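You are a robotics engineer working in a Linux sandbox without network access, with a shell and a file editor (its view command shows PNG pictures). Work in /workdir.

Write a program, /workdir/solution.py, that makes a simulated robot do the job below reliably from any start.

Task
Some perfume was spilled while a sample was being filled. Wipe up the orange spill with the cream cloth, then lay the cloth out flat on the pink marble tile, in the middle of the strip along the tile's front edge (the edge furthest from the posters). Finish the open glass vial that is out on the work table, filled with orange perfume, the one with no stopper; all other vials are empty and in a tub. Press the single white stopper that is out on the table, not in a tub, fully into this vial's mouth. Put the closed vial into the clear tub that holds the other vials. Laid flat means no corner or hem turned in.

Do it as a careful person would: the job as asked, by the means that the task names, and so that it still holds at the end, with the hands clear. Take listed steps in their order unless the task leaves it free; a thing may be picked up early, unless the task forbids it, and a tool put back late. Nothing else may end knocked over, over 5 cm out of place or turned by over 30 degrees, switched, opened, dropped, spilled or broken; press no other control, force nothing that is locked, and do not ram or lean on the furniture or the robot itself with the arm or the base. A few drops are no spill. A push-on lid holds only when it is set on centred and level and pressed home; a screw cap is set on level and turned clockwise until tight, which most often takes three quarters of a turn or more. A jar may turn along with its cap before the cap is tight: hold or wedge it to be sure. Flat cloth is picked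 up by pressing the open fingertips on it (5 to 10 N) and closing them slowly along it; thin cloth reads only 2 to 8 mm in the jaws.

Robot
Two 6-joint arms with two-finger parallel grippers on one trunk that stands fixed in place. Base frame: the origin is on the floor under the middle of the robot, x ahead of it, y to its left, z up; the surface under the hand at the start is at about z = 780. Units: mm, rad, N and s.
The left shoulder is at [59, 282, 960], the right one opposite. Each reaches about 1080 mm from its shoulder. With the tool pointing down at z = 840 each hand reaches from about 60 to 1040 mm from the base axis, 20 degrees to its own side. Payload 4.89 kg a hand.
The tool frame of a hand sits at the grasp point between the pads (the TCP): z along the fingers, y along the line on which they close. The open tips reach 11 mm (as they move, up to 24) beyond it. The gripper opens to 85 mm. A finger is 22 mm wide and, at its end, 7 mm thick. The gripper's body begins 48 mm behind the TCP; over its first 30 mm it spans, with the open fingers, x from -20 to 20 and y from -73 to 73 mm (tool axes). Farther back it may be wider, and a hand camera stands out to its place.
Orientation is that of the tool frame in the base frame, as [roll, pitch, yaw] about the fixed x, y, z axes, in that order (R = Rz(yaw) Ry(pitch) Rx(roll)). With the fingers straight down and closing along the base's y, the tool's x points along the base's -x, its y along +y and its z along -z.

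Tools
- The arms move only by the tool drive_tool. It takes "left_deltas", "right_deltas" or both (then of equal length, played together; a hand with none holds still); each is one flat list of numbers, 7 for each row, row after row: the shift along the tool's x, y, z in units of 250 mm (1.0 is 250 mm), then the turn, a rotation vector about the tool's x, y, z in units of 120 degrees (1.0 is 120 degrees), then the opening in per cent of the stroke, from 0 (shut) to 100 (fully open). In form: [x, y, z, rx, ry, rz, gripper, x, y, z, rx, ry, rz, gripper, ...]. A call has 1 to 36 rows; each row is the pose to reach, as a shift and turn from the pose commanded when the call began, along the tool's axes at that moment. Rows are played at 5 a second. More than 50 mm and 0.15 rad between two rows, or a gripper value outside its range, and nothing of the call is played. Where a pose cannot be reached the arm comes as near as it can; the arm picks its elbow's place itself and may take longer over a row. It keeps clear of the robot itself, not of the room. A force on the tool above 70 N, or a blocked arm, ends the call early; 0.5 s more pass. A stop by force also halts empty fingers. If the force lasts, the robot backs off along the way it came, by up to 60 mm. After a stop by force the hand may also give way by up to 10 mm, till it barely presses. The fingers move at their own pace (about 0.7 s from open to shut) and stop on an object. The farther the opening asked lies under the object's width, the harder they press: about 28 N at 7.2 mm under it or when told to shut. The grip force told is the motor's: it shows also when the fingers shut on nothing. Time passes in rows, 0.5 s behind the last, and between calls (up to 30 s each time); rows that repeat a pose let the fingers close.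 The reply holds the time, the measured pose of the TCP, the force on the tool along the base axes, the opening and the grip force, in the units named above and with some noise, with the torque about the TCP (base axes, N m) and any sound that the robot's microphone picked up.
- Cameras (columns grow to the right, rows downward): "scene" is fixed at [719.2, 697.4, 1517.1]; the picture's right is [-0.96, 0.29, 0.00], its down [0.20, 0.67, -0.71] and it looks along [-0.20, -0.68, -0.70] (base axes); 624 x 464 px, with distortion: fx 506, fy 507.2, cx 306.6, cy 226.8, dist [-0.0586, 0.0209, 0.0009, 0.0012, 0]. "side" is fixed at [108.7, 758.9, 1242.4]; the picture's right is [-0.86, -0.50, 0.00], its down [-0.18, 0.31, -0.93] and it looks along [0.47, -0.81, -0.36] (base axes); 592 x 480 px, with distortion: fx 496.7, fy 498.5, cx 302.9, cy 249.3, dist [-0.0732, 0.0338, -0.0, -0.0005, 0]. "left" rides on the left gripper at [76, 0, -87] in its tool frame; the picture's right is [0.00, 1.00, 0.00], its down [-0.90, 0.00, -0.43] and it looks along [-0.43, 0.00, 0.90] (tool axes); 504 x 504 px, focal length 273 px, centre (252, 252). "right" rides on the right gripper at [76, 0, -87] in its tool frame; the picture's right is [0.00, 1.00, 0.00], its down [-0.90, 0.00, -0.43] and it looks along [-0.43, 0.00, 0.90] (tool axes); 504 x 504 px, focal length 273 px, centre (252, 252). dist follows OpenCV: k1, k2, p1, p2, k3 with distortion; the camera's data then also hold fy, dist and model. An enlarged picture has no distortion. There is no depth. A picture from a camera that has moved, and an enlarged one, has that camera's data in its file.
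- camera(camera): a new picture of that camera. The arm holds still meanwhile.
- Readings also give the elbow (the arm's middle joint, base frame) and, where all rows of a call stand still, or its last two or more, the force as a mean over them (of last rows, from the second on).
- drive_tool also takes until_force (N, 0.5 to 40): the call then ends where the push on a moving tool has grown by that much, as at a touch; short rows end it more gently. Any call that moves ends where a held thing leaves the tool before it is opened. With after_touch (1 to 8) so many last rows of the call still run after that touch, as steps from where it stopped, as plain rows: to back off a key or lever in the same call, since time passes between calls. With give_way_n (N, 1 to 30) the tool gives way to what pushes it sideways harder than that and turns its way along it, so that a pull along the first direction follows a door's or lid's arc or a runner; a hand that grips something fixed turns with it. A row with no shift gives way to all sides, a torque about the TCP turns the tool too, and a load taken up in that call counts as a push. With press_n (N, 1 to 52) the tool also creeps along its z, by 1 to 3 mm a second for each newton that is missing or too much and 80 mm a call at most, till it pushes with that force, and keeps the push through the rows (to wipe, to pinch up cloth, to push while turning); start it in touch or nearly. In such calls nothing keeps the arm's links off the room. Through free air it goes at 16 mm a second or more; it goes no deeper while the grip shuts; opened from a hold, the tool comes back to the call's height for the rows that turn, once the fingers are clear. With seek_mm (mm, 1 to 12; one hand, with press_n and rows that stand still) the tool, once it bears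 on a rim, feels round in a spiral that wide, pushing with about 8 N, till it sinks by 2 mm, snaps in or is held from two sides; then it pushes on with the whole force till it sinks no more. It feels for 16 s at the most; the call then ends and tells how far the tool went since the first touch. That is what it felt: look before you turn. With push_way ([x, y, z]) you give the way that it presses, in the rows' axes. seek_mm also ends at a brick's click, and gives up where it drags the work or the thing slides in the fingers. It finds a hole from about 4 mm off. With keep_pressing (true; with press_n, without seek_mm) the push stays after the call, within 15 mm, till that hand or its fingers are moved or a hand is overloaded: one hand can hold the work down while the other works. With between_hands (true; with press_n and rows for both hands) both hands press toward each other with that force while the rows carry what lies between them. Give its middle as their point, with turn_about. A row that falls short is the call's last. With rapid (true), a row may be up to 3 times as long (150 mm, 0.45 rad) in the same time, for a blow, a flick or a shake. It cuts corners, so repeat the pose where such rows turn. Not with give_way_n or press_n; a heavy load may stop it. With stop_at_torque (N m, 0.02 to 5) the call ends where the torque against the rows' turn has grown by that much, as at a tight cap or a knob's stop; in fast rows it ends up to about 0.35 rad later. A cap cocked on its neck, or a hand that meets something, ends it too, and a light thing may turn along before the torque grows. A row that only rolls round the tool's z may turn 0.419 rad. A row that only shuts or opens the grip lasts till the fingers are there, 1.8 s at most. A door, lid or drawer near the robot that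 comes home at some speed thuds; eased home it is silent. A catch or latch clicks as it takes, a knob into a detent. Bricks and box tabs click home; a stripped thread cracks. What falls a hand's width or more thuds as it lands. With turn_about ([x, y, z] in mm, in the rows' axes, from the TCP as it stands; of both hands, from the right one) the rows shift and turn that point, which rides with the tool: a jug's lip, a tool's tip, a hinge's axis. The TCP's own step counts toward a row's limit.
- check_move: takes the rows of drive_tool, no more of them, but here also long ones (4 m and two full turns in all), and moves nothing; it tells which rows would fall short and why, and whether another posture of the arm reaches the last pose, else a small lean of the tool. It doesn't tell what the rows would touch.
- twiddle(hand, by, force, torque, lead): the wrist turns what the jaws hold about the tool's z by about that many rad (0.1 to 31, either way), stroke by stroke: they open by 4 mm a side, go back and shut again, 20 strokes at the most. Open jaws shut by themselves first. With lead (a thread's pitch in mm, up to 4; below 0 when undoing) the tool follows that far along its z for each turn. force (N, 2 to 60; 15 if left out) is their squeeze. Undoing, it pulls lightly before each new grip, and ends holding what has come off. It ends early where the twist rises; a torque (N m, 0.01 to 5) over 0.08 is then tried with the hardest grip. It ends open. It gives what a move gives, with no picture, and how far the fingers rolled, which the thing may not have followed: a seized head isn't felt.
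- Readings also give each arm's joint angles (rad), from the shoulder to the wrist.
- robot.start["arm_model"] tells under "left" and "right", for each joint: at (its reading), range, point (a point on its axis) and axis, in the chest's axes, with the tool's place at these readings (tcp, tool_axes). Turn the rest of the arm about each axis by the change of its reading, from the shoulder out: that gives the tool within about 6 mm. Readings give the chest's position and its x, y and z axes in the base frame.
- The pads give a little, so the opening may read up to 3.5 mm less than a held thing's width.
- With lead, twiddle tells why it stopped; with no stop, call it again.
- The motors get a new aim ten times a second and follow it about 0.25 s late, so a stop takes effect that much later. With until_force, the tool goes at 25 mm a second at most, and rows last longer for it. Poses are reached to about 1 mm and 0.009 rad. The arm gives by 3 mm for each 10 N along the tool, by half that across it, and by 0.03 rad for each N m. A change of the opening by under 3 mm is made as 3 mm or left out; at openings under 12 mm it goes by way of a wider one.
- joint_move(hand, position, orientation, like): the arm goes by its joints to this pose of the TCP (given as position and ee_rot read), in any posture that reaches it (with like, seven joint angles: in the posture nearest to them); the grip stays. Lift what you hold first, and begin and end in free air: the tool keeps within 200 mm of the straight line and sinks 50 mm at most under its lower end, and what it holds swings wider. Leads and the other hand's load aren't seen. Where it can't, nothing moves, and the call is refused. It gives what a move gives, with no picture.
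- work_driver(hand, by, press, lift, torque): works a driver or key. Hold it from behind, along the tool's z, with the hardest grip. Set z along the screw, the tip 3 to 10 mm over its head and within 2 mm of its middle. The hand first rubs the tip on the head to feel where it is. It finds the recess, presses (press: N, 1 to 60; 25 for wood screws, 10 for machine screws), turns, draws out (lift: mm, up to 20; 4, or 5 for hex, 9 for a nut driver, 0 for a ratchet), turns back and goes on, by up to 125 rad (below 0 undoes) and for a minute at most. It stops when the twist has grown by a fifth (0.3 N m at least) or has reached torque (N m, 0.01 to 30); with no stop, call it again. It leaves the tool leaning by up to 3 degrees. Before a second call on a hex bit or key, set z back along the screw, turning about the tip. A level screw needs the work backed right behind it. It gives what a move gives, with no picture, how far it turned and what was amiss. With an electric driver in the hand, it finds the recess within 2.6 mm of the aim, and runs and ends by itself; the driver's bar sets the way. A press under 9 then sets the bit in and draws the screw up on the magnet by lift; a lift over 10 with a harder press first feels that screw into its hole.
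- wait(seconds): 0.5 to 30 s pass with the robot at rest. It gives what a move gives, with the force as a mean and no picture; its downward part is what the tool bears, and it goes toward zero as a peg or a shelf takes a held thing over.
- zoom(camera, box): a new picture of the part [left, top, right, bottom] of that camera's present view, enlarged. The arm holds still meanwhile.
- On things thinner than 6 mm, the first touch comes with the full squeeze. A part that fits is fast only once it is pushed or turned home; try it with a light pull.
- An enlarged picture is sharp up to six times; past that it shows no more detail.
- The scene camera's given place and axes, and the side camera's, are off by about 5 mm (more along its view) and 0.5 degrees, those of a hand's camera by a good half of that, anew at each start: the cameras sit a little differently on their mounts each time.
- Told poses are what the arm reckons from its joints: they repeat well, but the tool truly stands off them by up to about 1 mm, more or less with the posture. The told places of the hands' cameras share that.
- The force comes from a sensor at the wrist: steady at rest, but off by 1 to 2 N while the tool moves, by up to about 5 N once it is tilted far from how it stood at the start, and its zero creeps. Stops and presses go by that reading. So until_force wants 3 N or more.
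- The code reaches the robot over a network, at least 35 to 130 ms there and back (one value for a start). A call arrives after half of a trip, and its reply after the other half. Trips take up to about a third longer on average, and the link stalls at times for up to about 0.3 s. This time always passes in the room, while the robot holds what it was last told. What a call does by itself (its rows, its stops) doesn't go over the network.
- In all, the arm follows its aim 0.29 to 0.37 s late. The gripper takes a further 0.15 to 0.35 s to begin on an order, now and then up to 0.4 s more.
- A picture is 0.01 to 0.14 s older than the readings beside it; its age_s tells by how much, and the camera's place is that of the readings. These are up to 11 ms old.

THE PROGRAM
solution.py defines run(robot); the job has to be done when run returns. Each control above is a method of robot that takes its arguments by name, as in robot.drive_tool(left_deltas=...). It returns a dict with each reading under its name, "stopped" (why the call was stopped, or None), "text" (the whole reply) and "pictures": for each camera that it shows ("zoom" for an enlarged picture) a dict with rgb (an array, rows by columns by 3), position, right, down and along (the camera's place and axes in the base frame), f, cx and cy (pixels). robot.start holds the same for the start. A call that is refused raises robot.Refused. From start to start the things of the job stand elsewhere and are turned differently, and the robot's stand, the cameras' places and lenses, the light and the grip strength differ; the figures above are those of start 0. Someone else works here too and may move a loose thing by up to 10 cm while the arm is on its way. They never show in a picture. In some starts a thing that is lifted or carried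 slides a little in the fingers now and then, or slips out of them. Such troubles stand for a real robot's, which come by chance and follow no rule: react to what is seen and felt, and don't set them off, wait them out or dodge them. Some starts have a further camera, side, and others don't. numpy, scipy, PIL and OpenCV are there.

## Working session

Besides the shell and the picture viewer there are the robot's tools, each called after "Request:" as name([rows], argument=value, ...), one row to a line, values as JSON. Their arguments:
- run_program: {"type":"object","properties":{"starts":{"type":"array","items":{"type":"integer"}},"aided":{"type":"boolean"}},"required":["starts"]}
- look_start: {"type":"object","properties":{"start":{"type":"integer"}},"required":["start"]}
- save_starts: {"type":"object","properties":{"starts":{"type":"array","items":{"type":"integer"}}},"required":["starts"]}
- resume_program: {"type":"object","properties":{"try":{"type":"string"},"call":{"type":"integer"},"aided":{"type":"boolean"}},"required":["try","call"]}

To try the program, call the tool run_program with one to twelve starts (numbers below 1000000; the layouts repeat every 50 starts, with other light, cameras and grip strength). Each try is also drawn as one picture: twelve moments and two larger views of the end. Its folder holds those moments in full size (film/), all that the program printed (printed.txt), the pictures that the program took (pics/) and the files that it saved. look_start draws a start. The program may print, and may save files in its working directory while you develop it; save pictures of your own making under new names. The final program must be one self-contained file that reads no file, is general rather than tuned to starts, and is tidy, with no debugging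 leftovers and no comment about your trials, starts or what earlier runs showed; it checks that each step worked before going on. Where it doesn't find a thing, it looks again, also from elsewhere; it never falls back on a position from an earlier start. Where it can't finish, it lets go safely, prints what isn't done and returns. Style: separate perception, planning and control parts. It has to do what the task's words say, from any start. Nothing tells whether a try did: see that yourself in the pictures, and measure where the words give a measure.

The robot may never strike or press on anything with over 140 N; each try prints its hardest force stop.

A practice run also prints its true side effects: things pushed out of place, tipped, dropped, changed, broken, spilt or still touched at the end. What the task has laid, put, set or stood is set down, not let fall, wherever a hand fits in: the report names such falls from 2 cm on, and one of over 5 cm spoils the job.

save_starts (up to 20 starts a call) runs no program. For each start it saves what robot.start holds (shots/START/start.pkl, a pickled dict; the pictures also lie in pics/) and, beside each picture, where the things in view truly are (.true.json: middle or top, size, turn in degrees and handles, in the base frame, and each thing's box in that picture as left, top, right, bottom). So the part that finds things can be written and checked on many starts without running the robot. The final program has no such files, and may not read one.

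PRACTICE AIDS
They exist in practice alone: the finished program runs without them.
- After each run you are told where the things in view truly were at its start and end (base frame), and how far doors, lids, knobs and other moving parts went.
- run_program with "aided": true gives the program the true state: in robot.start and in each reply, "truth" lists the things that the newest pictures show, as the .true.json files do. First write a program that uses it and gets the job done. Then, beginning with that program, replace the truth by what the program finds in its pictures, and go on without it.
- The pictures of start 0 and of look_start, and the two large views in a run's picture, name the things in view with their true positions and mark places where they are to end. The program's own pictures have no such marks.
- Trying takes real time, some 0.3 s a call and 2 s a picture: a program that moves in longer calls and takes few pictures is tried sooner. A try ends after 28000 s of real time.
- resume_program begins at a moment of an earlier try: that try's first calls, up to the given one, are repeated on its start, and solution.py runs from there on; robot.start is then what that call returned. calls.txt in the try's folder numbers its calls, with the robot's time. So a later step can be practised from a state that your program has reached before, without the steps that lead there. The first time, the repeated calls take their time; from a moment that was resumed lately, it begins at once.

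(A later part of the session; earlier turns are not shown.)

```bash
cd /workdir && cat src/c_planning.py src/d_control.py
```

```text
# ======================================================================================
# Planning
# ======================================================================================

SHOULDERS = {"left": np.array([59.0, 282.0]), "right": np.array([59.0, -282.0])}
CLOTH_OPENING = 60.0
APPROACH_OPENING = 28.0
RELEASE_OPENING = 15.5
HELD_WIDTH = 11.5
STOPPER_PICK_TILT = -41.0
STOPPER_SET_TILT = 40.0
# The corner of the pads that goes down beside a lying stopper, and the part of the pads that holds a vial.
PAD_CORNER = np.array([-PAD_HALF_WIDTH, 0.0, tip_reach(HELD_WIDTH)])
PAD_GRIP = np.array([0.0, 0.0, tip_reach(HELD_WIDTH) - 7.0])
SHUT_TIPS = np.array([0.0, 0.0, tip_reach(0.0)])
VIAL_GRIP_HEIGHT = 34.5


def hand_shape(opening):
    """Spheres that cover the hand and its camera, in the tool frame: (centres, radii)."""
    tip, half = tip_reach(opening), opening / 2
    finger = [(x, half + 3.75, tip - back, 5.0) for x in (-6.5, 0.0, 6.5) for back in (4, 12, 20, 28)]
    finger += [(x, half + 8.5, tip - back, 5.0) for x in (-3.0, 3.0) for back in (10, 18, 26, 34)]
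    finger += [(0, half + 10, tip - 44, 14), (0, half + 26, tip - 47, 12), (0, half + 12, tip - 60, 19),
               (0, half / 2 + 38, tip - 66, 17), (0, half / 2 + 32, -72, 22)]
    body = [(0, 0, -95, 42), (0, 0, -135, 46), (0, 0, -180, 52), (0, 0, -240, 65),
            (76, 0, -100, 30), (45, 0, -125, 28), (-55, 0, -140, 32)]
    spheres = np.vstack([finger, np.array(finger) * [1, -1, 1, 1], body])
    return spheres[:, :3], spheres[:, 3]


def finger_skin(opening):
    """Points on the outside of the fingers (pads, their carriers and the links behind them), in the tool frame."""
    pads = [(x, out, back) for x in np.linspace(-PAD_HALF_WIDTH, PAD_HALF_WIDTH, 7)
            for out in (0.0, PAD_THICKNESS / 2, PAD_THICKNESS) for back in range(0, 38, 6)]
    carriers = [(x, 11.0 if back == 5 else 13.3, back) for x in (-7.5, -2.5, 2.5, 7.5) for back in range(5, 38, 4)]
    links = list(product((-13, 0, 13), range(0, 37, 6), (38, 46)))
    skin = np.array(pads + carriers + links) * [1, 1, -1] + [0, opening / 2, tip_reach(opening)]
    return np.vstack([skin, skin * [1, -1, 1]])


def clearance(poses, opening, obstacles):
    """The least room between the hand, in any of these poses, and the obstacles."""
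    centres, radii = hand_shape(opening)
    points = np.array([pose.to_world(centres) for pose in poses])
    return min((np.min(thing.gap_in_space(points) - radii) for thing in obstacles), default=np.inf)


def hand_gap(pose, opening, other_pose, other_opening):
    (centres, radii), (others, other_radii) = hand_shape(opening), hand_shape(other_opening)
    spans = np.linalg.norm(pose.to_world(centres)[:, None] - other_pose.to_world(others), axis=2)
    return np.min(spans - radii[:, None] - other_radii)


def patch_gap(patches, thing):
    """The least room, seen from above, between any of the patches and a thing."""
    return min(min(patch.gap(thing.outline(40)).min(), thing.gap(patch.outline(40)).min()) for patch in patches)


def outward_yaw(side, place):
    """The direction in which an arm reaches for this place."""
    return bearing(np.array(place[:2]) - SHOULDERS[side])


def yaws_near(yaw, span=90, step=15):
    return [yaw + change for change in sorted(range(-span, span + 1, step), key=abs)]


def tips_at(place, height, opening, axes):
    return Pose.placing([0.0, 0.0, tip_reach(opening)], at_height(place, height), axes)


def viewing(target, span, axes, offset=0.0):
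    """The pose from which the camera sees the target from `span` away, `offset` above the picture's middle."""
    return Pose.placing(CAMERA_PLACE + CAMERA_AXES @ [0.0, -offset, span], target, axes)


def work_area(strip):
    """The part of the table where the job's things can be: as wide as the tile, short of the stock at the back."""
    near, far = strip.to_local([NEAREST_WORK, strip.centre[1]])[0], STOCK_SETBACK
    return Patch(strip.to_world([(near + far) / 2, 0.0])[:2], strip.yaw, ((far - near) / 2, strip.half[1]))


def squared(cloth, centre, strip):
    """The cloth at another place, turned the short way until it is square with the tile."""
    return cloth_at(centre, cloth.yaw + wrap(strip.yaw - cloth.yaw, 90.0))


def sweep(cloth, goal):
    """The cloth at every 10 mm or 3 degrees of its way to the goal."""
    count = int(np.ceil(max(distance(cloth.centre, goal.centre) / 10, abs(goal.yaw - cloth.yaw) / 3, 2)))
    return [cloth_at(cloth.centre + share * (goal.centre - cloth.centre), cloth.yaw + share * (goal.yaw - cloth.yaw))
            for share in np.linspace(0, 1, count + 1)]


def cloth_track(*stops):
    """The cloth all along its way through these stops."""
    return [step for start, end in zip(stops, stops[1:]) for step in sweep(start, end)[1:-1:2] + [end]]


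def plan_route(cloth, goal, tubs):
    """The stops through which the cloth gets to the goal without meeting a tub; None if there is no way."""
    way = goal.centre - cloth.centre
    aside = heading(bearing(way) + 90)[:2]
    detours = [[cloth_at(cloth.centre + share * way + side * offset * aside, cloth.yaw + share * (goal.yaw - cloth.yaw))]
               for offset, side, share in product((20, 45, 80, 120), (-1, 1), (0.25, 0.5, 0.75))]
    for detour in [[]] + detours:
        track = cloth_track(cloth, *detour, goal)
        if all(patch_gap(track, tub) > min(patch_gap([cloth, goal], tub), 0) - 6 for tub in tubs):
            return detour + [goal]
    return None


def plan_pull(cloth, goal, obstacles):
    """Poses in which the fingertips draw the cloth to the goal by its leading side, so that it can't ruck up."""
    way = bearing(goal.centre - cloth.centre) - (goal.yaw - cloth.yaw) / 2
    across = wrap(way, 180.0)
    for yaw in yaws_near(across, 90, 30):
        for lead in range(40, -1, -5):
            start = tips_at(at_height(cloth.centre, 0) + lead * heading(way), 2.0, CLOTH_OPENING, attitude(yaw))
            tips = start.to_world([[0, side * (CLOTH_OPENING + PAD_THICKNESS) / 2, 0] for side in (-1, 1)])
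            if cloth.gap(tips).max() < -16:
                break
        held = Pose(cloth.frame.to_local(start.origin), cloth.frame.axes.T @ start.axes)
        poses = [step.frame.carrying(held) for step in sweep(cloth, goal)]
        if clearance(poses, CLOTH_OPENING, obstacles) > 4:
            return poses
    return None


def parking_spot(thing, room, keep_off, cloth, area):
    """The nearest place that leaves the wanted room to each group of patches and can be reached low down, or None.

    `room` lists (patches, gap) pairs; `keep_off` are the things that the way there must go round.
    """
    grid = np.moveaxis(np.mgrid[-300:301:10, -300:301:10], 0, -1).reshape(-1, 2) + thing.centre
    local = area.to_local(grid)
    good = (area.gap(grid) < -50) & (grid[:, 0] > min(thing.centre[0], 450)) & (local[:, 0] < area.half[0] - 240)
    for patches, gap in room:
        for patch in patches:
            good &= patch.gap(grid) > gap
    for spot in sorted(grid[good], key=lambda spot: distance(spot, thing.centre)):
        way = np.linspace(thing.centre, spot, 40)
        limits = [(other, 40.0) for other in keep_off] + [(cloth, 25.0)]
        if all(other.gap(way).min() > min(limit, other.gap(thing.centre)) - 1 for other, limit in limits):
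            return spot
    return None


def stopper_turns(stopper):
    """Ways to turn a lying stopper's wand toward the robot, as far as the wrist allows: (the hand's yaw, the turn)."""
    wanted = wrap(180 - bearing(stopper.axis))
    yaws = [yaw for yaw in wrap(bearing(stopper.axis), 180.0) + np.array([0, -180, 180]) if abs(yaw) < 120]
    turns = [(yaw, float(np.clip(yaw + wanted, -100, 100)) - yaw) for yaw in yaws]
    return sorted(turns, key=lambda turn: abs(turn[1] - wanted))


def pinch_on_head(stopper, yaw):
    """The upright hand round a lying stopper's head."""
    return tips_at(stopper.point(0.0), 1.0, HELD_WIDTH, attitude(yaw))


def pinch_at_slant(stopper, along):
    """The slanting hand round a lying stopper's head, from where a turn of the wrist stands it upright."""
    axes = attitude(wrap(bearing(stopper.axis) + 180), STOPPER_PICK_TILT)
    return Pose.placing(PAD_CORNER, at_height(stopper.point(along), 0.0), axes)


def over_vial(held, axes, vial, along, height):
    """The pose in which the held stopper hangs upright with its point `along` at `height` over the vial."""
    return Pose.placing(held.point(along), at_height(vial, height), turn_onto(axes @ held.axis, -UP) @ axes)


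def sight_gap(camera, target, obstacles, beyond):
    """The least room between the obstacles and the line of sight to a target, carried on by `beyond`."""
    line = np.linspace(camera, target + beyond * unit(target - camera), 60)
    line = line[line[:, 2] > TABLE_Z]
    return min((thing.gap_in_space(line).min() for thing in obstacles), default=np.inf)


def insertion_stances(vial, tubs):
    """Ways to stopper the vial, the best first: (the right hand's axes, its lowest pose, the left hand's view)."""
    stances = []
    for yaw in yaws_near(outward_yaw("right", vial), 75):
        axes = attitude(yaw, STOPPER_SET_TILT)
        low = Pose.placing(PAD_CORNER, at_height(vial, CLOSED_HEIGHT) + 6 * heading(yaw), axes)
        path = [low, low.raised(40), low.shifted(-40 * axes[:, 2] + 20 * UP)]
        if clearance(path, APPROACH_OPENING, tubs) < 8:
            continue
        for turn in (-90, -110, -70):
            watch = viewing(at_height(vial, 40), 290, attitude(yaw + turn, 35))
            eyes = [pose.to_world(CAMERA_PLACE) for pose in (path[1], watch)]
            if min(hand_gap(pose, APPROACH_OPENING, watch, STROKE) for pose in path) < 25 \
                    or min(sight_gap(eye, at_height(vial, 5), tubs, 0) for eye in eyes) < 2:
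                continue
            cluttered = sum(sight_gap(eye, at_height(vial, 55), tubs, 300) < 10 for eye in eyes)
            awkward = abs(yaw - outward_yaw("right", vial)) + 1.5 * abs(turn + 90) + max(-90 - yaw - turn, 0)
            stances.append((awkward + 60 * cluttered, axes, low, watch))
    return [stance[1:] for stance in sorted(stances, key=lambda stance: stance[0])]


def on_head(vial, yaw):
    """The upright hand with its shut fingertips on the closed vial."""
    return tips_at(vial, CLOSED_HEIGHT, 0.0, attitude(yaw))


def vial_grip(place, axes, floor=0.0):
    return Pose.placing(PAD_GRIP, at_height(place, floor + VIAL_GRIP_HEIGHT), axes)


def tub_inside(height):
    """The free room in a tub at this height, in its own frame."""
    share = height / TUB_HEIGHT
    return Patch(np.zeros(2), 0.0, (45.5 + TUB_FLARE * share, 71.5 + TUB_FLARE * share), 14.0 + 8.0 * share)


def plan_stowing(tub, heads, litter, area):
    """Ways to stand the vial among the others, the roomiest first: (its place, the hand's yaw, its tilt).

    Only places above the table are taken, as the tub may overhang its edge.
    """
    grid = np.moveaxis(np.mgrid[-140:140:0.5, -140:140:0.5], 0, -1)
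    to_heads = cKDTree(np.vstack([heads, [[1e3, 1e3]]])).query(grid)[0] - VIAL_RADIUS
    to_walls = -tub_inside(TUB_HEIGHT).gap(grid)

    def read(chart, points):
        return chart[tuple(np.moveaxis(np.round((points + 140) * 2).astype(int), -1, 0))]

    spots = np.moveaxis(np.mgrid[-38:39, -64:65], 0, -1).reshape(-1, 2)
    to_litter = cKDTree(np.vstack([litter, [[1e3, 1e3]]])).query(spots)[0]
    room = np.min([read(to_heads, spots) - 2.0, np.maximum(to_litter, 5.0), -tub_inside(0).gap(spots)], axis=0)
    room = room - VIAL_RADIUS + np.minimum(-5 - area.gap(tub.to_world(spots)), 0)
    spots, room = spots[room > -1], room[room > -1]
    choices, skin = [], finger_skin(RELEASE_OPENING - 1)
    for tilt, yaw in product((0, 8, 16, 24), range(-90, 91, 5)):
        points = vial_grip(tub.centre, attitude(yaw, tilt), TUB_FLOOR_HEIGHT).to_world(skin)
        heights, flat = points[:, 2] - TABLE_Z, tub.to_local(points)
        low, inside = heights < TUB_FLOOR_HEIGHT + CLOSED_HEIGHT + 1.5, heights < TUB_HEIGHT + 4
        flare = TUB_FLARE * np.maximum(1 - heights[inside] / TUB_HEIGHT, 0)
        total = np.min([room, read(to_heads, spots[:, None] + flat[low]).min(axis=1),
                        (read(to_walls, spots[:, None] + flat[inside]) - flare).min(axis=1) - 2], axis=0)
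        good = [(index, total[index]) for index in np.flatnonzero(total > -1)]
        choices += [(total[index] - tilt / 24, tub.to_world(spots[index])[:2], yaw, tilt)
                    for index in distinct(good, lambda index: spots[index], 15)]
    return [choice[1:] for choice in sorted(choices, key=lambda choice: -choice[0])]


# ======================================================================================
# Control
# ======================================================================================

class JobError(Exception):
    """A step cannot be finished."""


class Readings:
    """The newest readings of the robot and the sounds it has heard, kept up to date by every call made through it."""

    def __init__(self, robot):
        self.robot = robot
        self.latest = dict(robot.start)
        self.sounds = []

    def call(self, control, **arguments):
        try:
            reply = getattr(self.robot, control)(**arguments)
        except self.robot.Refused as refusal:
            raise JobError(f"the robot refused a move: {refusal}") from refusal
        self.latest.update(reply)
        self.sounds += [line for line in reply["text"].splitlines() if line.startswith("heard")]
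        return reply

    def heard(self, sound):
        return any(sound in line for line in self.sounds)


class Hand:
    """One arm with its gripper and camera."""

    ROWS_PER_CALL = 36
    ROW_TIME = 0.2
    ROW_TURN = 0.13
    CRUISE_HEIGHT = 140.0

    def __init__(self, readings, name):
        self.readings, self.name = readings, name
        self.opening = min(self.width, STROKE)
        self.mount = Pose(CAMERA_PLACE, CAMERA_AXES)
        self.balance = np.ones(3)
        self.trail = []

    def reading(self, what):
        return np.array(self.readings.latest[f"{self.name}_{what}"], float)

    @property
    def pose(self):
        return Pose(self.reading("position"), Rotation.from_euler("xyz", self.reading("ee_rot")).as_matrix())

    @property
    def width(self):
        return float(self.reading("grip_width"))

    @property
    def holding(self):
        return self.opening < HELD_WIDTH and self.width > self.opening + 1.7

    def deltas(self, rows):
        start, flat = self.pose, []
        for pose, opening in rows:
            turn = Rotation.from_matrix(start.axes.T @ pose.axes).as_rotvec(degrees=True)
            flat += [*start.to_local(pose.origin) / 250, *turn / 120, min(100.0, 100 * opening / STROKE)]
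        return {f"{self.name}_deltas": [float(value) for value in flat]}

    def play(self, rows, **options):
        """Drives through (pose, opening) rows; returns why the drive stopped early, or None."""
        for first in range(0, len(rows), self.ROWS_PER_CALL):
            part = rows[first:first + self.ROWS_PER_CALL]
            reply = self.readings.call("drive_tool", **self.deltas(part), **options)
            self.opening = part[-1][1]
            if reply["stopped"]:
                return reply["stopped"]
        return None

    def steps_through(self, poses, speed):
        """Poses, one for each row, along straight lines through the given ones."""
        steps, start = [], self.pose
        for goal in poses:
            shift = goal.origin - start.origin
            turn = Rotation.from_matrix(start.axes.T @ goal.axes).as_rotvec()
            count = int(np.ceil(max(np.linalg.norm(shift) / (speed * self.ROW_TIME),
                                    np.linalg.norm(turn) / self.ROW_TURN, 1)))
            for share in np.arange(1, count + 1) / count:
                steps.append(Pose(start.origin + share * shift,
                                  start.axes @ Rotation.from_rotvec(share * turn).as_matrix()))
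            start = goal
        return steps

    def move(self, *poses, speed=200.0, opening=None, rest=0, **options):
        opening = self.opening if opening is None else opening
        steps = self.steps_through(poses, speed)
        stopped = self.play([(step, opening) for step in steps + steps[-1:] * rest], **options)
        if self.trail:
            passed = np.argmin([np.linalg.norm(step.origin - self.pose.origin) for step in steps]) if stopped else None
            self.trail += steps[:passed]
        return stopped

    def go(self, *poses, **options):
        """Moves through the poses and makes sure that the last one was reached, with what the hand holds."""
        held = self.holding
        stopped = self.move(*poses, **options)
        if not stopped and np.linalg.norm(self.pose.origin - poses[-1].origin) > 4:
            stopped = self.move(poses[-1], **{**options, "rest": 1})
        if held and not self.holding:
            raise JobError(f"what the {self.name} hand held slipped out")
        if stopped or np.linalg.norm(self.pose.origin - poses[-1].origin) > 5:
            raise JobError(f"the {self.name} hand was held up ({stopped or 'out of reach'})")

    def way_to(self, goal, height=CRUISE_HEIGHT):
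        """Poses that lead to the goal without crossing the table lower than `height`."""
        level = max(TABLE_Z + height, min(self.pose.origin[2], goal.origin[2]))
        return [pose.raised(max(level - pose.origin[2], 0)) for pose in (self.pose, goal)] + [goal]

    def travel(self, goal, height=CRUISE_HEIGHT, rest=1, **options):
        self.go(*self.way_to(goal, height), rest=rest, **options)

    def reaches(self, *poses):
        """Whether the arm can go through these poses from where it is."""
        rows = [(pose, self.opening) for pose in self.way_to(poses[0]) + list(poses[1:])]
        try:
            return "fall short" not in self.readings.robot.check_move(**self.deltas(rows))["text"]
        except self.readings.robot.Refused:
            return False

    def set_opening(self, opening, pace=STROKE):
        """Moves the fingers, by about `pace` mm in each row."""
        count = max(1, int(abs(opening - self.opening) / pace))
        openings = list(np.linspace(self.opening, opening, count + 1)[1:]) + [opening] * 3
        return self.play([(self.pose, value) for value in openings])

    def grasp(self, what, opening):
        """Shuts the fingers; the smaller the opening asked, the harder they grip."""
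        self.set_opening(opening, pace=4)
        if not self.holding or self.width > HELD_WIDTH + 2:
            raise JobError(f"the fingers missed the {what}")
        self.trail = [self.pose]

    def release(self, opening=APPROACH_OPENING):
        self.set_opening(opening, pace=4)
        self.trail = []

    def put_back(self):
        """Takes what the hand holds back along the way it came, and sets it down."""
        trail, self.trail = self.trail, []
        level = trail[0].origin[2]
        lifted = next((index for index, pose in enumerate(trail) if pose.origin[2] > level + 4), len(trail))
        if trail[lifted:]:
            self.move(*trail[lifted:][::-1], speed=100, until_force=8)
        self.touch(self.pose.origin[2] - level + 1)
        self.release(RELEASE_OPENING)

    def rise(self):
        if self.pose.origin[2] < TABLE_Z + self.CRUISE_HEIGHT - 2:
            self.move(self.pose.raised(TABLE_Z + self.CRUISE_HEIGHT - self.pose.origin[2]), speed=80)

    def touch(self, depth, force=3.5, speed=8.0):
        """Goes straight down by up to `depth`; tells whether the tool met something."""
        return self.move(self.pose.raised(-depth), speed=speed, until_force=force) is not None

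    def press(self, force, rows):
        """Pushes along the fingers with this force for so many rows."""
        self.play([(self.pose, self.opening)] * rows, press_n=force)

    def settle(self, pose, point, tolerance=0.35, tries=16):
        """Nudges the tool until its `point` is where `pose` has it.

        The joints move in small steps, so each nudge leans the tool a little differently to meet other steps.
        """
        target = pose.to_world(point)
        for attempt in range(tries):
            if np.linalg.norm((target - self.pose.to_world(point)) * [1, 1, 0.4]) <= tolerance + 0.035 * attempt:
                return
            lean = Rotation.from_rotvec(0.3 * min(attempt, 1) * heading(137 * attempt), degrees=True).as_matrix()
            self.move(Pose.placing(point, target, lean @ pose.axes), rest=1)

    def picture(self):
        reply = self.readings.call("camera", camera=self.name)
        return View(reply["pictures"][self.name], self.pose.carrying(self.mount), self.width, self.balance)

    def enlargement(self, centre, half):
        half = int(np.clip(half, PICTURE_SIZE / 12, PICTURE_SIZE / 2))
        column, row = (int(np.clip(value, half, PICTURE_SIZE - half)) for value in centre)
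        box = [column - half, row - half, column + half, row + half]
        reply = self.readings.call("zoom", camera=self.name, box=box)
        return View(reply["pictures"]["zoom"], self.pose.carrying(self.mount), self.width, self.balance)

    def close_up(self, point, reach):
        """An enlarged picture of what lies within `reach` of a point."""
        local = self.pose.carrying(self.mount).to_local(point)
        return self.enlargement(local[:2] / local[2] * FOCAL_LENGTH + PICTURE_SIZE / 2,
                                reach / local[2] * FOCAL_LENGTH)

    def calibrate(self):
        """Finds the camera's mount and colour cast; the open hand must face the bare grey table."""
        views = {side: self.enlargement((PICTURE_SIZE / 2 + side * 100, 320), 48) for side in (-1, 1)}
        mount = fit_camera_mount(views)
        if mount is not None:
            self.mount, self.balance = mount, grey_balance(self.picture())
        return mount is not None


class Arms:
    """Both hands. One works at a time, unless both are known to be clear of each other."""

    def __init__(self, robot):
        self.readings = Readings(robot)
        self.left, self.right = Hand(self.readings, "left"), Hand(self.readings, "right")

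    def __iter__(self):
        return iter((self.left, self.right))

    def park(self, hand):
        spot = Pose(np.array([380.0, 540.0 if hand is self.left else -540.0, TABLE_Z + 300]), attitude())
        if np.linalg.norm(hand.pose.origin - spot.origin) > 10:
            hand.rise()
            hand.travel(spot, opening=STROKE, rest=0, speed=240)

    def use(self, hand):
        """Gets the other hand out of this one's way."""
        self.park(self.right if hand is self.left else self.left)
        return hand

    def nearer(self, place):
        return self.use(self.left if place[1] > -60 else self.right)

    def let_go(self):
        """Puts back whatever the hands hold, and lifts them clear."""
        for hand in self:
            if hand.holding and hand.trail:
                self.use(hand).put_back()
            elif hand.holding:
                hand.release(hand.width + 5)
            hand.trail = []
            hand.rise()
```

```bash
cd /workdir && cat src/e_lookout.py; cat dev/log.py dev/make.sh dev/sub.py dev/sum.py
```

```text
class Lookout:
    """Moves the hands' cameras about to find the job's things, and remembers where they were last seen."""

    # Where the hands survey the table from: (distances ahead, left hand's y, right hand's y, height).
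    STATIONS = (((430, 650, 850), 160, -150, 290), ((380, 560, 760), 250, -60, 250), ((500, 680, 830), 90, -240, 290))

    def __init__(self, arms):
        self.arms = arms
        self.surveys = 0
        self.views, self.tubs = [], []
        self.strip = self.area = self.cloth = self.vial = self.stopper = self.tub = None
        self.vial_state = "open"

    @property
    def standing(self):
        """The things that stand up from the table."""
        return self.tubs + ([] if self.vial_state == "fallen" else [vial_at(self.vial)])

    def calibrate(self):
        for hand, side in ((self.arms.right, -80), (self.arms.left, 40)):
            self.arms.use(hand)
            for x, y in ((430, side), (400, side - 70), (460, side - 140), (380, side + 50)):
                hand.travel(Pose(at_height((x, y), 150), attitude(0, -10)), opening=STROKE, rest=2)
                if hand.calibrate():
                    break
            else:
                raise JobError(f"the {hand.name} camera could not be calibrated")

    def survey(self, anew=False):
        """Takes pictures of the whole table; `anew` takes them from other places than last time."""
        self.surveys += anew
        ahead, left_y, right_y, height = self.STATIONS[self.surveys % len(self.STATIONS)]
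        self.views = []
        for hand, y in ((self.arms.left, left_y), (self.arms.right, right_y)):
            self.arms.use(hand)
            for x in ahead if hand.pose.origin[0] < 600 else ahead[::-1]:
                hand.travel(Pose(at_height((x, y), height), attitude(0, (x - 650) / 22)), opening=STROKE, speed=240)
                self.views.append(hand.picture())
        if self.strip is None:
            self.strip = find_strip(Plan(self.views, (NEAREST_WORK, -600), (1100, 600), 1.5))
        if self.strip is not None:
            self.area = work_area(self.strip)
            self.note_tubs(find_tubs(self.views, self.area))

    def note_tubs(self, seen):
        self.tubs = seen + [tub for tub in self.tubs if all(distance(tub.centre, new.centre) > 115 for new in seen)]

    def find_tile(self):
        for attempt in range(len(self.STATIONS)):
            self.survey(anew=attempt > 0)
            if self.strip is not None:
                return
        raise JobError("the pink tile was not found")

    def seek(self, name, last_seen, spot, confirm):
        """Looks closely where a thing was last seen, then at likely places, then surveys again from elsewhere."""
        if last_seen is not None:
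            found = confirm(last_seen)
            if found is not None:
                return found
            self.survey()
        for attempt in range(len(self.STATIONS)):
            if attempt:
                self.survey(anew=True)
            for guess in spot():
                found = confirm(guess)
                if found is not None:
                    return found
        raise JobError(f"the {name} was not found")

    def look_at(self, hand, target, span, reach, tilts, turn=0.0):
        """A close picture of what lies within `reach` of the target, from the first tilt that the arm can take."""
        for tilt in tilts:
            pose = viewing(target, span, attitude(outward_yaw(hand.name, target) / 2 + turn, tilt), span / 5)
            if hand.reaches(pose):
                hand.travel(pose, opening=STROKE, speed=240)
                return hand.close_up(target, reach)
        return None

    def outside_tubs(self, points, margin):
        return np.all([tub.gap(points) > margin for tub in self.tubs] + [self.area.gap(points) < 0], axis=0)

    def find_cloth(self):
        def confirm(guess):
            view = self.look_at(self.arms.use(self.arms.right), at_height(guess.centre, 0), 280, 115, (-10, 5, 20))
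            cloth, support, turned_in = trace_cloth(view, guess) if view else (None, 0, 0)
            return (cloth, turned_in) if support > 0.4 else None

        self.cloth, turned_in = self.seek("cloth", self.cloth, lambda: spot_cloths(self.views, self.area, 3), confirm)
        return turned_in

    def puddles(self, plan):
        allowed = self.outside_tubs(plan.points, 25) & (self.area.gap(plan.points) < -4)
        for thing, margin in ((self.cloth, 6), (vial_at(self.vial), 22)):
            allowed &= thing.gap(plan.points) > margin
        return find_puddles(plan, allowed)

    def find_spill(self):
        def spot():
            return [puddle for puddle in self.puddles(Plan.of(self.views, self.area, 1.5)) if len(puddle) > 80][:1]

        return self.seek("spill", None, spot, lambda puddle: next(iter(self.puddles_near(puddle)), None))

    def puddles_near(self, puddle):
        middle = puddle.mean(axis=0)
        view = self.look_at(self.arms.use(self.arms.right), middle, 300, 130, (0, 15, -15))
        if view is None:
            raise JobError("the spill's place cannot be seen from close by")
        return self.puddles(Plan.around(view, middle, 125, 1.0))

    def find_vial(self):
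        """Finds the vial with the perfume, and sees whether it is open, capped or has fallen with its stopper in."""
        def spot():
            sightings = [seen for view in self.views for seen in spot_vials(view, self.area, 3) if seen[1] > 6]
            return distinct(sightings, lambda place: place, 15)[:4]

        def confirm(guess):
            view = self.look_at(self.arms.nearer(guess), at_height(guess, 18), 250, 40, (10, 25, -5))
            if view is None:
                return None
            stopper = lying_stopper_near(view, guess)
            if stopper is not None and is_in_vial(view, stopper):
                return stopper.patch.centre, "fallen", stopper
            place, support = refine_vial(view, guess)
            return (place, "open" if is_open(view, place) else "capped", self.stopper) if support > VIAL_SUPPORT else None

        self.vial, self.vial_state, self.stopper = self.seek("vial with the perfume", self.vial, spot, confirm)

    def find_stopper(self):
        def spot():
            plan = Plan.of(self.views, self.area, 1.2, height=3.5)
            return [stopper for stopper, _ in spot_lying_stoppers(plan, self.outside_tubs(plan.points, 10), 5)]

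        def confirm(guess):
            middle = at_height(guess.patch.centre, 3.5)
            view = self.look_at(self.arms.use(self.arms.right), middle, 240, 38, (-12, 0, 15))
            stopper = lying_stopper_near(view, middle) if view else None
            return stopper if stopper is not None and self.outside_tubs(stopper.patch.centre, 0) else None

        self.stopper = self.seek("loose stopper", self.stopper, spot, confirm)

    def find_tub(self):
        """Finds the tub in which vials stand; returns their heads and what lies on its floor, in its frame."""
        def spot():
            return sorted(self.tubs, key=lambda tub: -max(head_score(view, tub) for view in self.views))

        def confirm(guess):
            hand, target = self.arms.nearer(guess.centre), at_height(guess.centre, 45)
            views, fits = [], []
            for turn, tilts in ((0, (-5, 8, 20, 32)), (-45, (15, 28, 40)), (45, (15, 28, 40))):
                view = self.look_at(hand, target, 260, 118, tilts, turn)
                if view is not None:
                    views.append(view)
                    fits.append(refine_tub(view, guess))
                    guess, support = max(fits, key=lambda fit: fit[1])
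                    if support < 0.35:
                        return None
            if len(views) < 2:
                return None
            heads = find_heads(views, guess)
            if len(heads) < max(5, len(spot_heads(views[-1], guess)) - 3):
                return None
            return guess, heads, find_litter(views, guess)

        self.tub, heads, litter = self.seek("tub with the vials", self.tub, spot, confirm)
        self.note_tubs([self.tub])
        return heads, litter

    def sees_head_at(self, hand, place):
        """Whether a vial stands at this place in the tub."""
        for tilts in ((-5, 8, 20, 32), (20, 32)):
            view = self.look_at(hand, at_height(place, 40), 250, 70, tilts)
            if view and any(distance(self.tub.to_world(head), place) < 5 for head in spot_heads(view, self.tub)):
                return True
        return False




import pickle, time as _time, traceback, functools
np.set_printoptions(precision=2, suppress=True)
_n = [0]; _rd = [None]; _log = open('log.txt', 'w')
def _fmt(x):
    if isinstance(x, Patch): return f'P({x.centre[0]:.1f},{x.centre[1]:.1f},{x.yaw:.1f})'
    if isinstance(x, Stopper): return f'S({x.top},{x.axis})'
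    if isinstance(x, Pose): return f'T({x.origin})'
    if isinstance(x, View): return f'V{getattr(x,"n",0)}'
    if isinstance(x, np.ndarray): return str(x) if x.size < 7 else f'[{len(x)}]'
    if isinstance(x, (float, np.floating)): return f'{x:.2f}'
    if isinstance(x, (list, tuple)): return '(' + ' '.join(_fmt(y) for y in x[:6]) + ')'
    return str(x)[:100]
def note(*a):
    t = _rd[0].latest['time'] if _rd[0] else 0
    _log.write(f'{t:6.1f} ' + ' '.join(x if isinstance(x, str) else _fmt(x) for x in a) + '\n'); _log.flush()
def _keep(view):
    _n[0] += 1; view.n = _n[0]
    d = dict(view.__dict__); d['rgb'] = np.clip(view.rgb, 0, 255).astype(np.uint8); d['camera'] = (view.camera.origin, view.camera.axes)
    pickle.dump(d, open(f'v{_n[0]:03d}.pkl', 'wb')); return view
for _m in ('picture', 'enlargement'):
    setattr(Hand, _m, (lambda f: lambda *a, **k: _keep(f(*a, **k)))(getattr(Hand, _m)))
def _wrap(f, name, args=True):
    def g(*a, **k):
        r = f(*a, **k); note('   ', name, _fmt([x for x in a if isinstance(x, View)]) if args else '', '->', r); return r
    return g
for _f in 'refine_vial refine_lying_stopper trace_cloth refine_tub trace_wand merge_stoppers find_strip find_puddles find_heads find_tubs is_open is_in_vial held_vial_offset'.split():
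    globals()[_f] = _wrap(globals()[_f], _f)
def _step(f, name):
    def g(self, *a, **k):
        note('>', name)
        try: r = f(self, *a, **k)
        except JobError as e:
            if not getattr(e,'seen',0): note('!!', name, str(e)); e.seen=1
            raise
        if r is not None: note('<', name, r)
        return r
    return g
for _f in [n for n in vars(Job) if not n.startswith('_') and n != 'attempt' and callable(vars(Job)[n])]: setattr(Job, _f, _step(getattr(Job, _f), _f))
for _f in ('survey',): setattr(Lookout, _f, _step(getattr(Lookout, _f), _f))
_call = Readings.call
def _call2(self, control, **k):
    _rd[0] = self; r = _call(self, control, **k)
    heard = [l for l in r['text'].split('\n') if l.startswith('heard')]
    if r['stopped'] or heard:
        h = 'left' if 'left_deltas' in k else 'right'
        note('    *', str(r['stopped']).replace('the force on the tool changed by as much as was asked','touch').split('; the commanded')[0][:110], ' '.join(heard), h, np.array(r[h + '_position']), np.array(r[h + '_force']), 'w', r[h + '_grip_width'])
    return r
Readings.call = _call2
_grasp = Hand.grasp
def _grasp2(self, what, o):
    try: _grasp(self, what, o)
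    finally: note('    grasp', what, self.width, float(self.reading('grip_force')), self.pose)
Hand.grasp = _grasp2
_settle = Hand.settle
def _settle2(self, *a, **k):
    errs = []; mv = self.move
    def m(*b, **c):
        errs.append(a[0].to_world(a[1]) - self.pose.to_world(a[1])); return mv(*b, **c)
    self.move = m
    try: r = _settle(self, *a, **k)
    finally: del self.move
    note('    settle', len(errs), a[0].to_world(a[1]) - self.pose.to_world(a[1]))
Hand.settle = _settle2
_run = run
def run(robot):
    t = _time.process_time()
    try: _run(robot)
    except Exception: note(traceback.format_exc()); raise
    note('end, cpu', _time.process_time() - t)

_press = Hand.press
def _press2(self, f, n):
    r = _press(self, f, n); note('    press', f, 'tip', self.pose.to_world([0, 0, tip_reach(self.opening)]), self.reading('force')); return r
Hand.press = _press2
cd /workdir; cat src/*.py "$@" > solution.py; python3 -m py_compile solution.py; python3 -m pyflakes solution.py 2>/dev/null | head; date
def sub(f,a,b,n=1):
    f='/workdir/src/'+f if not f.startswith('/') else f
    s=open(f).read(); assert a in s,(f,a); open(f,'w').write(s.replace(a,b) if n==0 else s.replace(a,b,n))
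def between(f,a,b,new):
    f='/workdir/src/'+f
    s=open(f).read(); i=s.index(a); j=s.index(b,i) if b else len(s); open(f,'w').write(s[:i]+new+s[j:])
import re,sys,glob
for d in sorted(sum([glob.glob(f'/workdir/runs/{a}_start*') for a in sys.argv[1:]],[]),key=lambda d:(d.split('_start')[0],int(d.split('_start')[1]))):
    L=open(d+'/log.txt').read()
    tail=L[L.rfind('> press_home'):]
    tz=[float(x) for x in re.findall(r'touch .*?\[\s*[-\d.]+\s+[-\d.]+\s+([-\d.]+)\s*\]',tail)]
    sn=re.search(r'heard: snap.*\n.*press (\d+)',tail)
    st=re.findall(r'settle (\d+)',L)
    room=re.findall(r'< choose_spot .* (-?\d+ \d+)\)',L), re.findall(r'held_vial_offset.*-> (\S+)',L)
    heads=re.findall(r'find_heads \(\) -> \[(\d+)',L)
    other=[x for x in re.findall(r'heard: (.*?) (?:left|right) \[',L) if x!='snap']
    print(d.split('/')[-1],'snap',sn and sn[1],'touch',[round(z-804,1) for z in tz],'settle',','.join(st),'room',room,heads,other or '', 'mv' if '> move_vial' in L else '', 'ms' if '> move_stopper' in L else '','surveys',L.count('> survey'),'draws',L.count('> draw_cloth'))
    for l in L.split('\n'):
        if '!!' in l or 'Traceback' in l or ('*' in l and 'touch' not in l and 'snap' not in l): print('     ',l.strip()[:170])
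```

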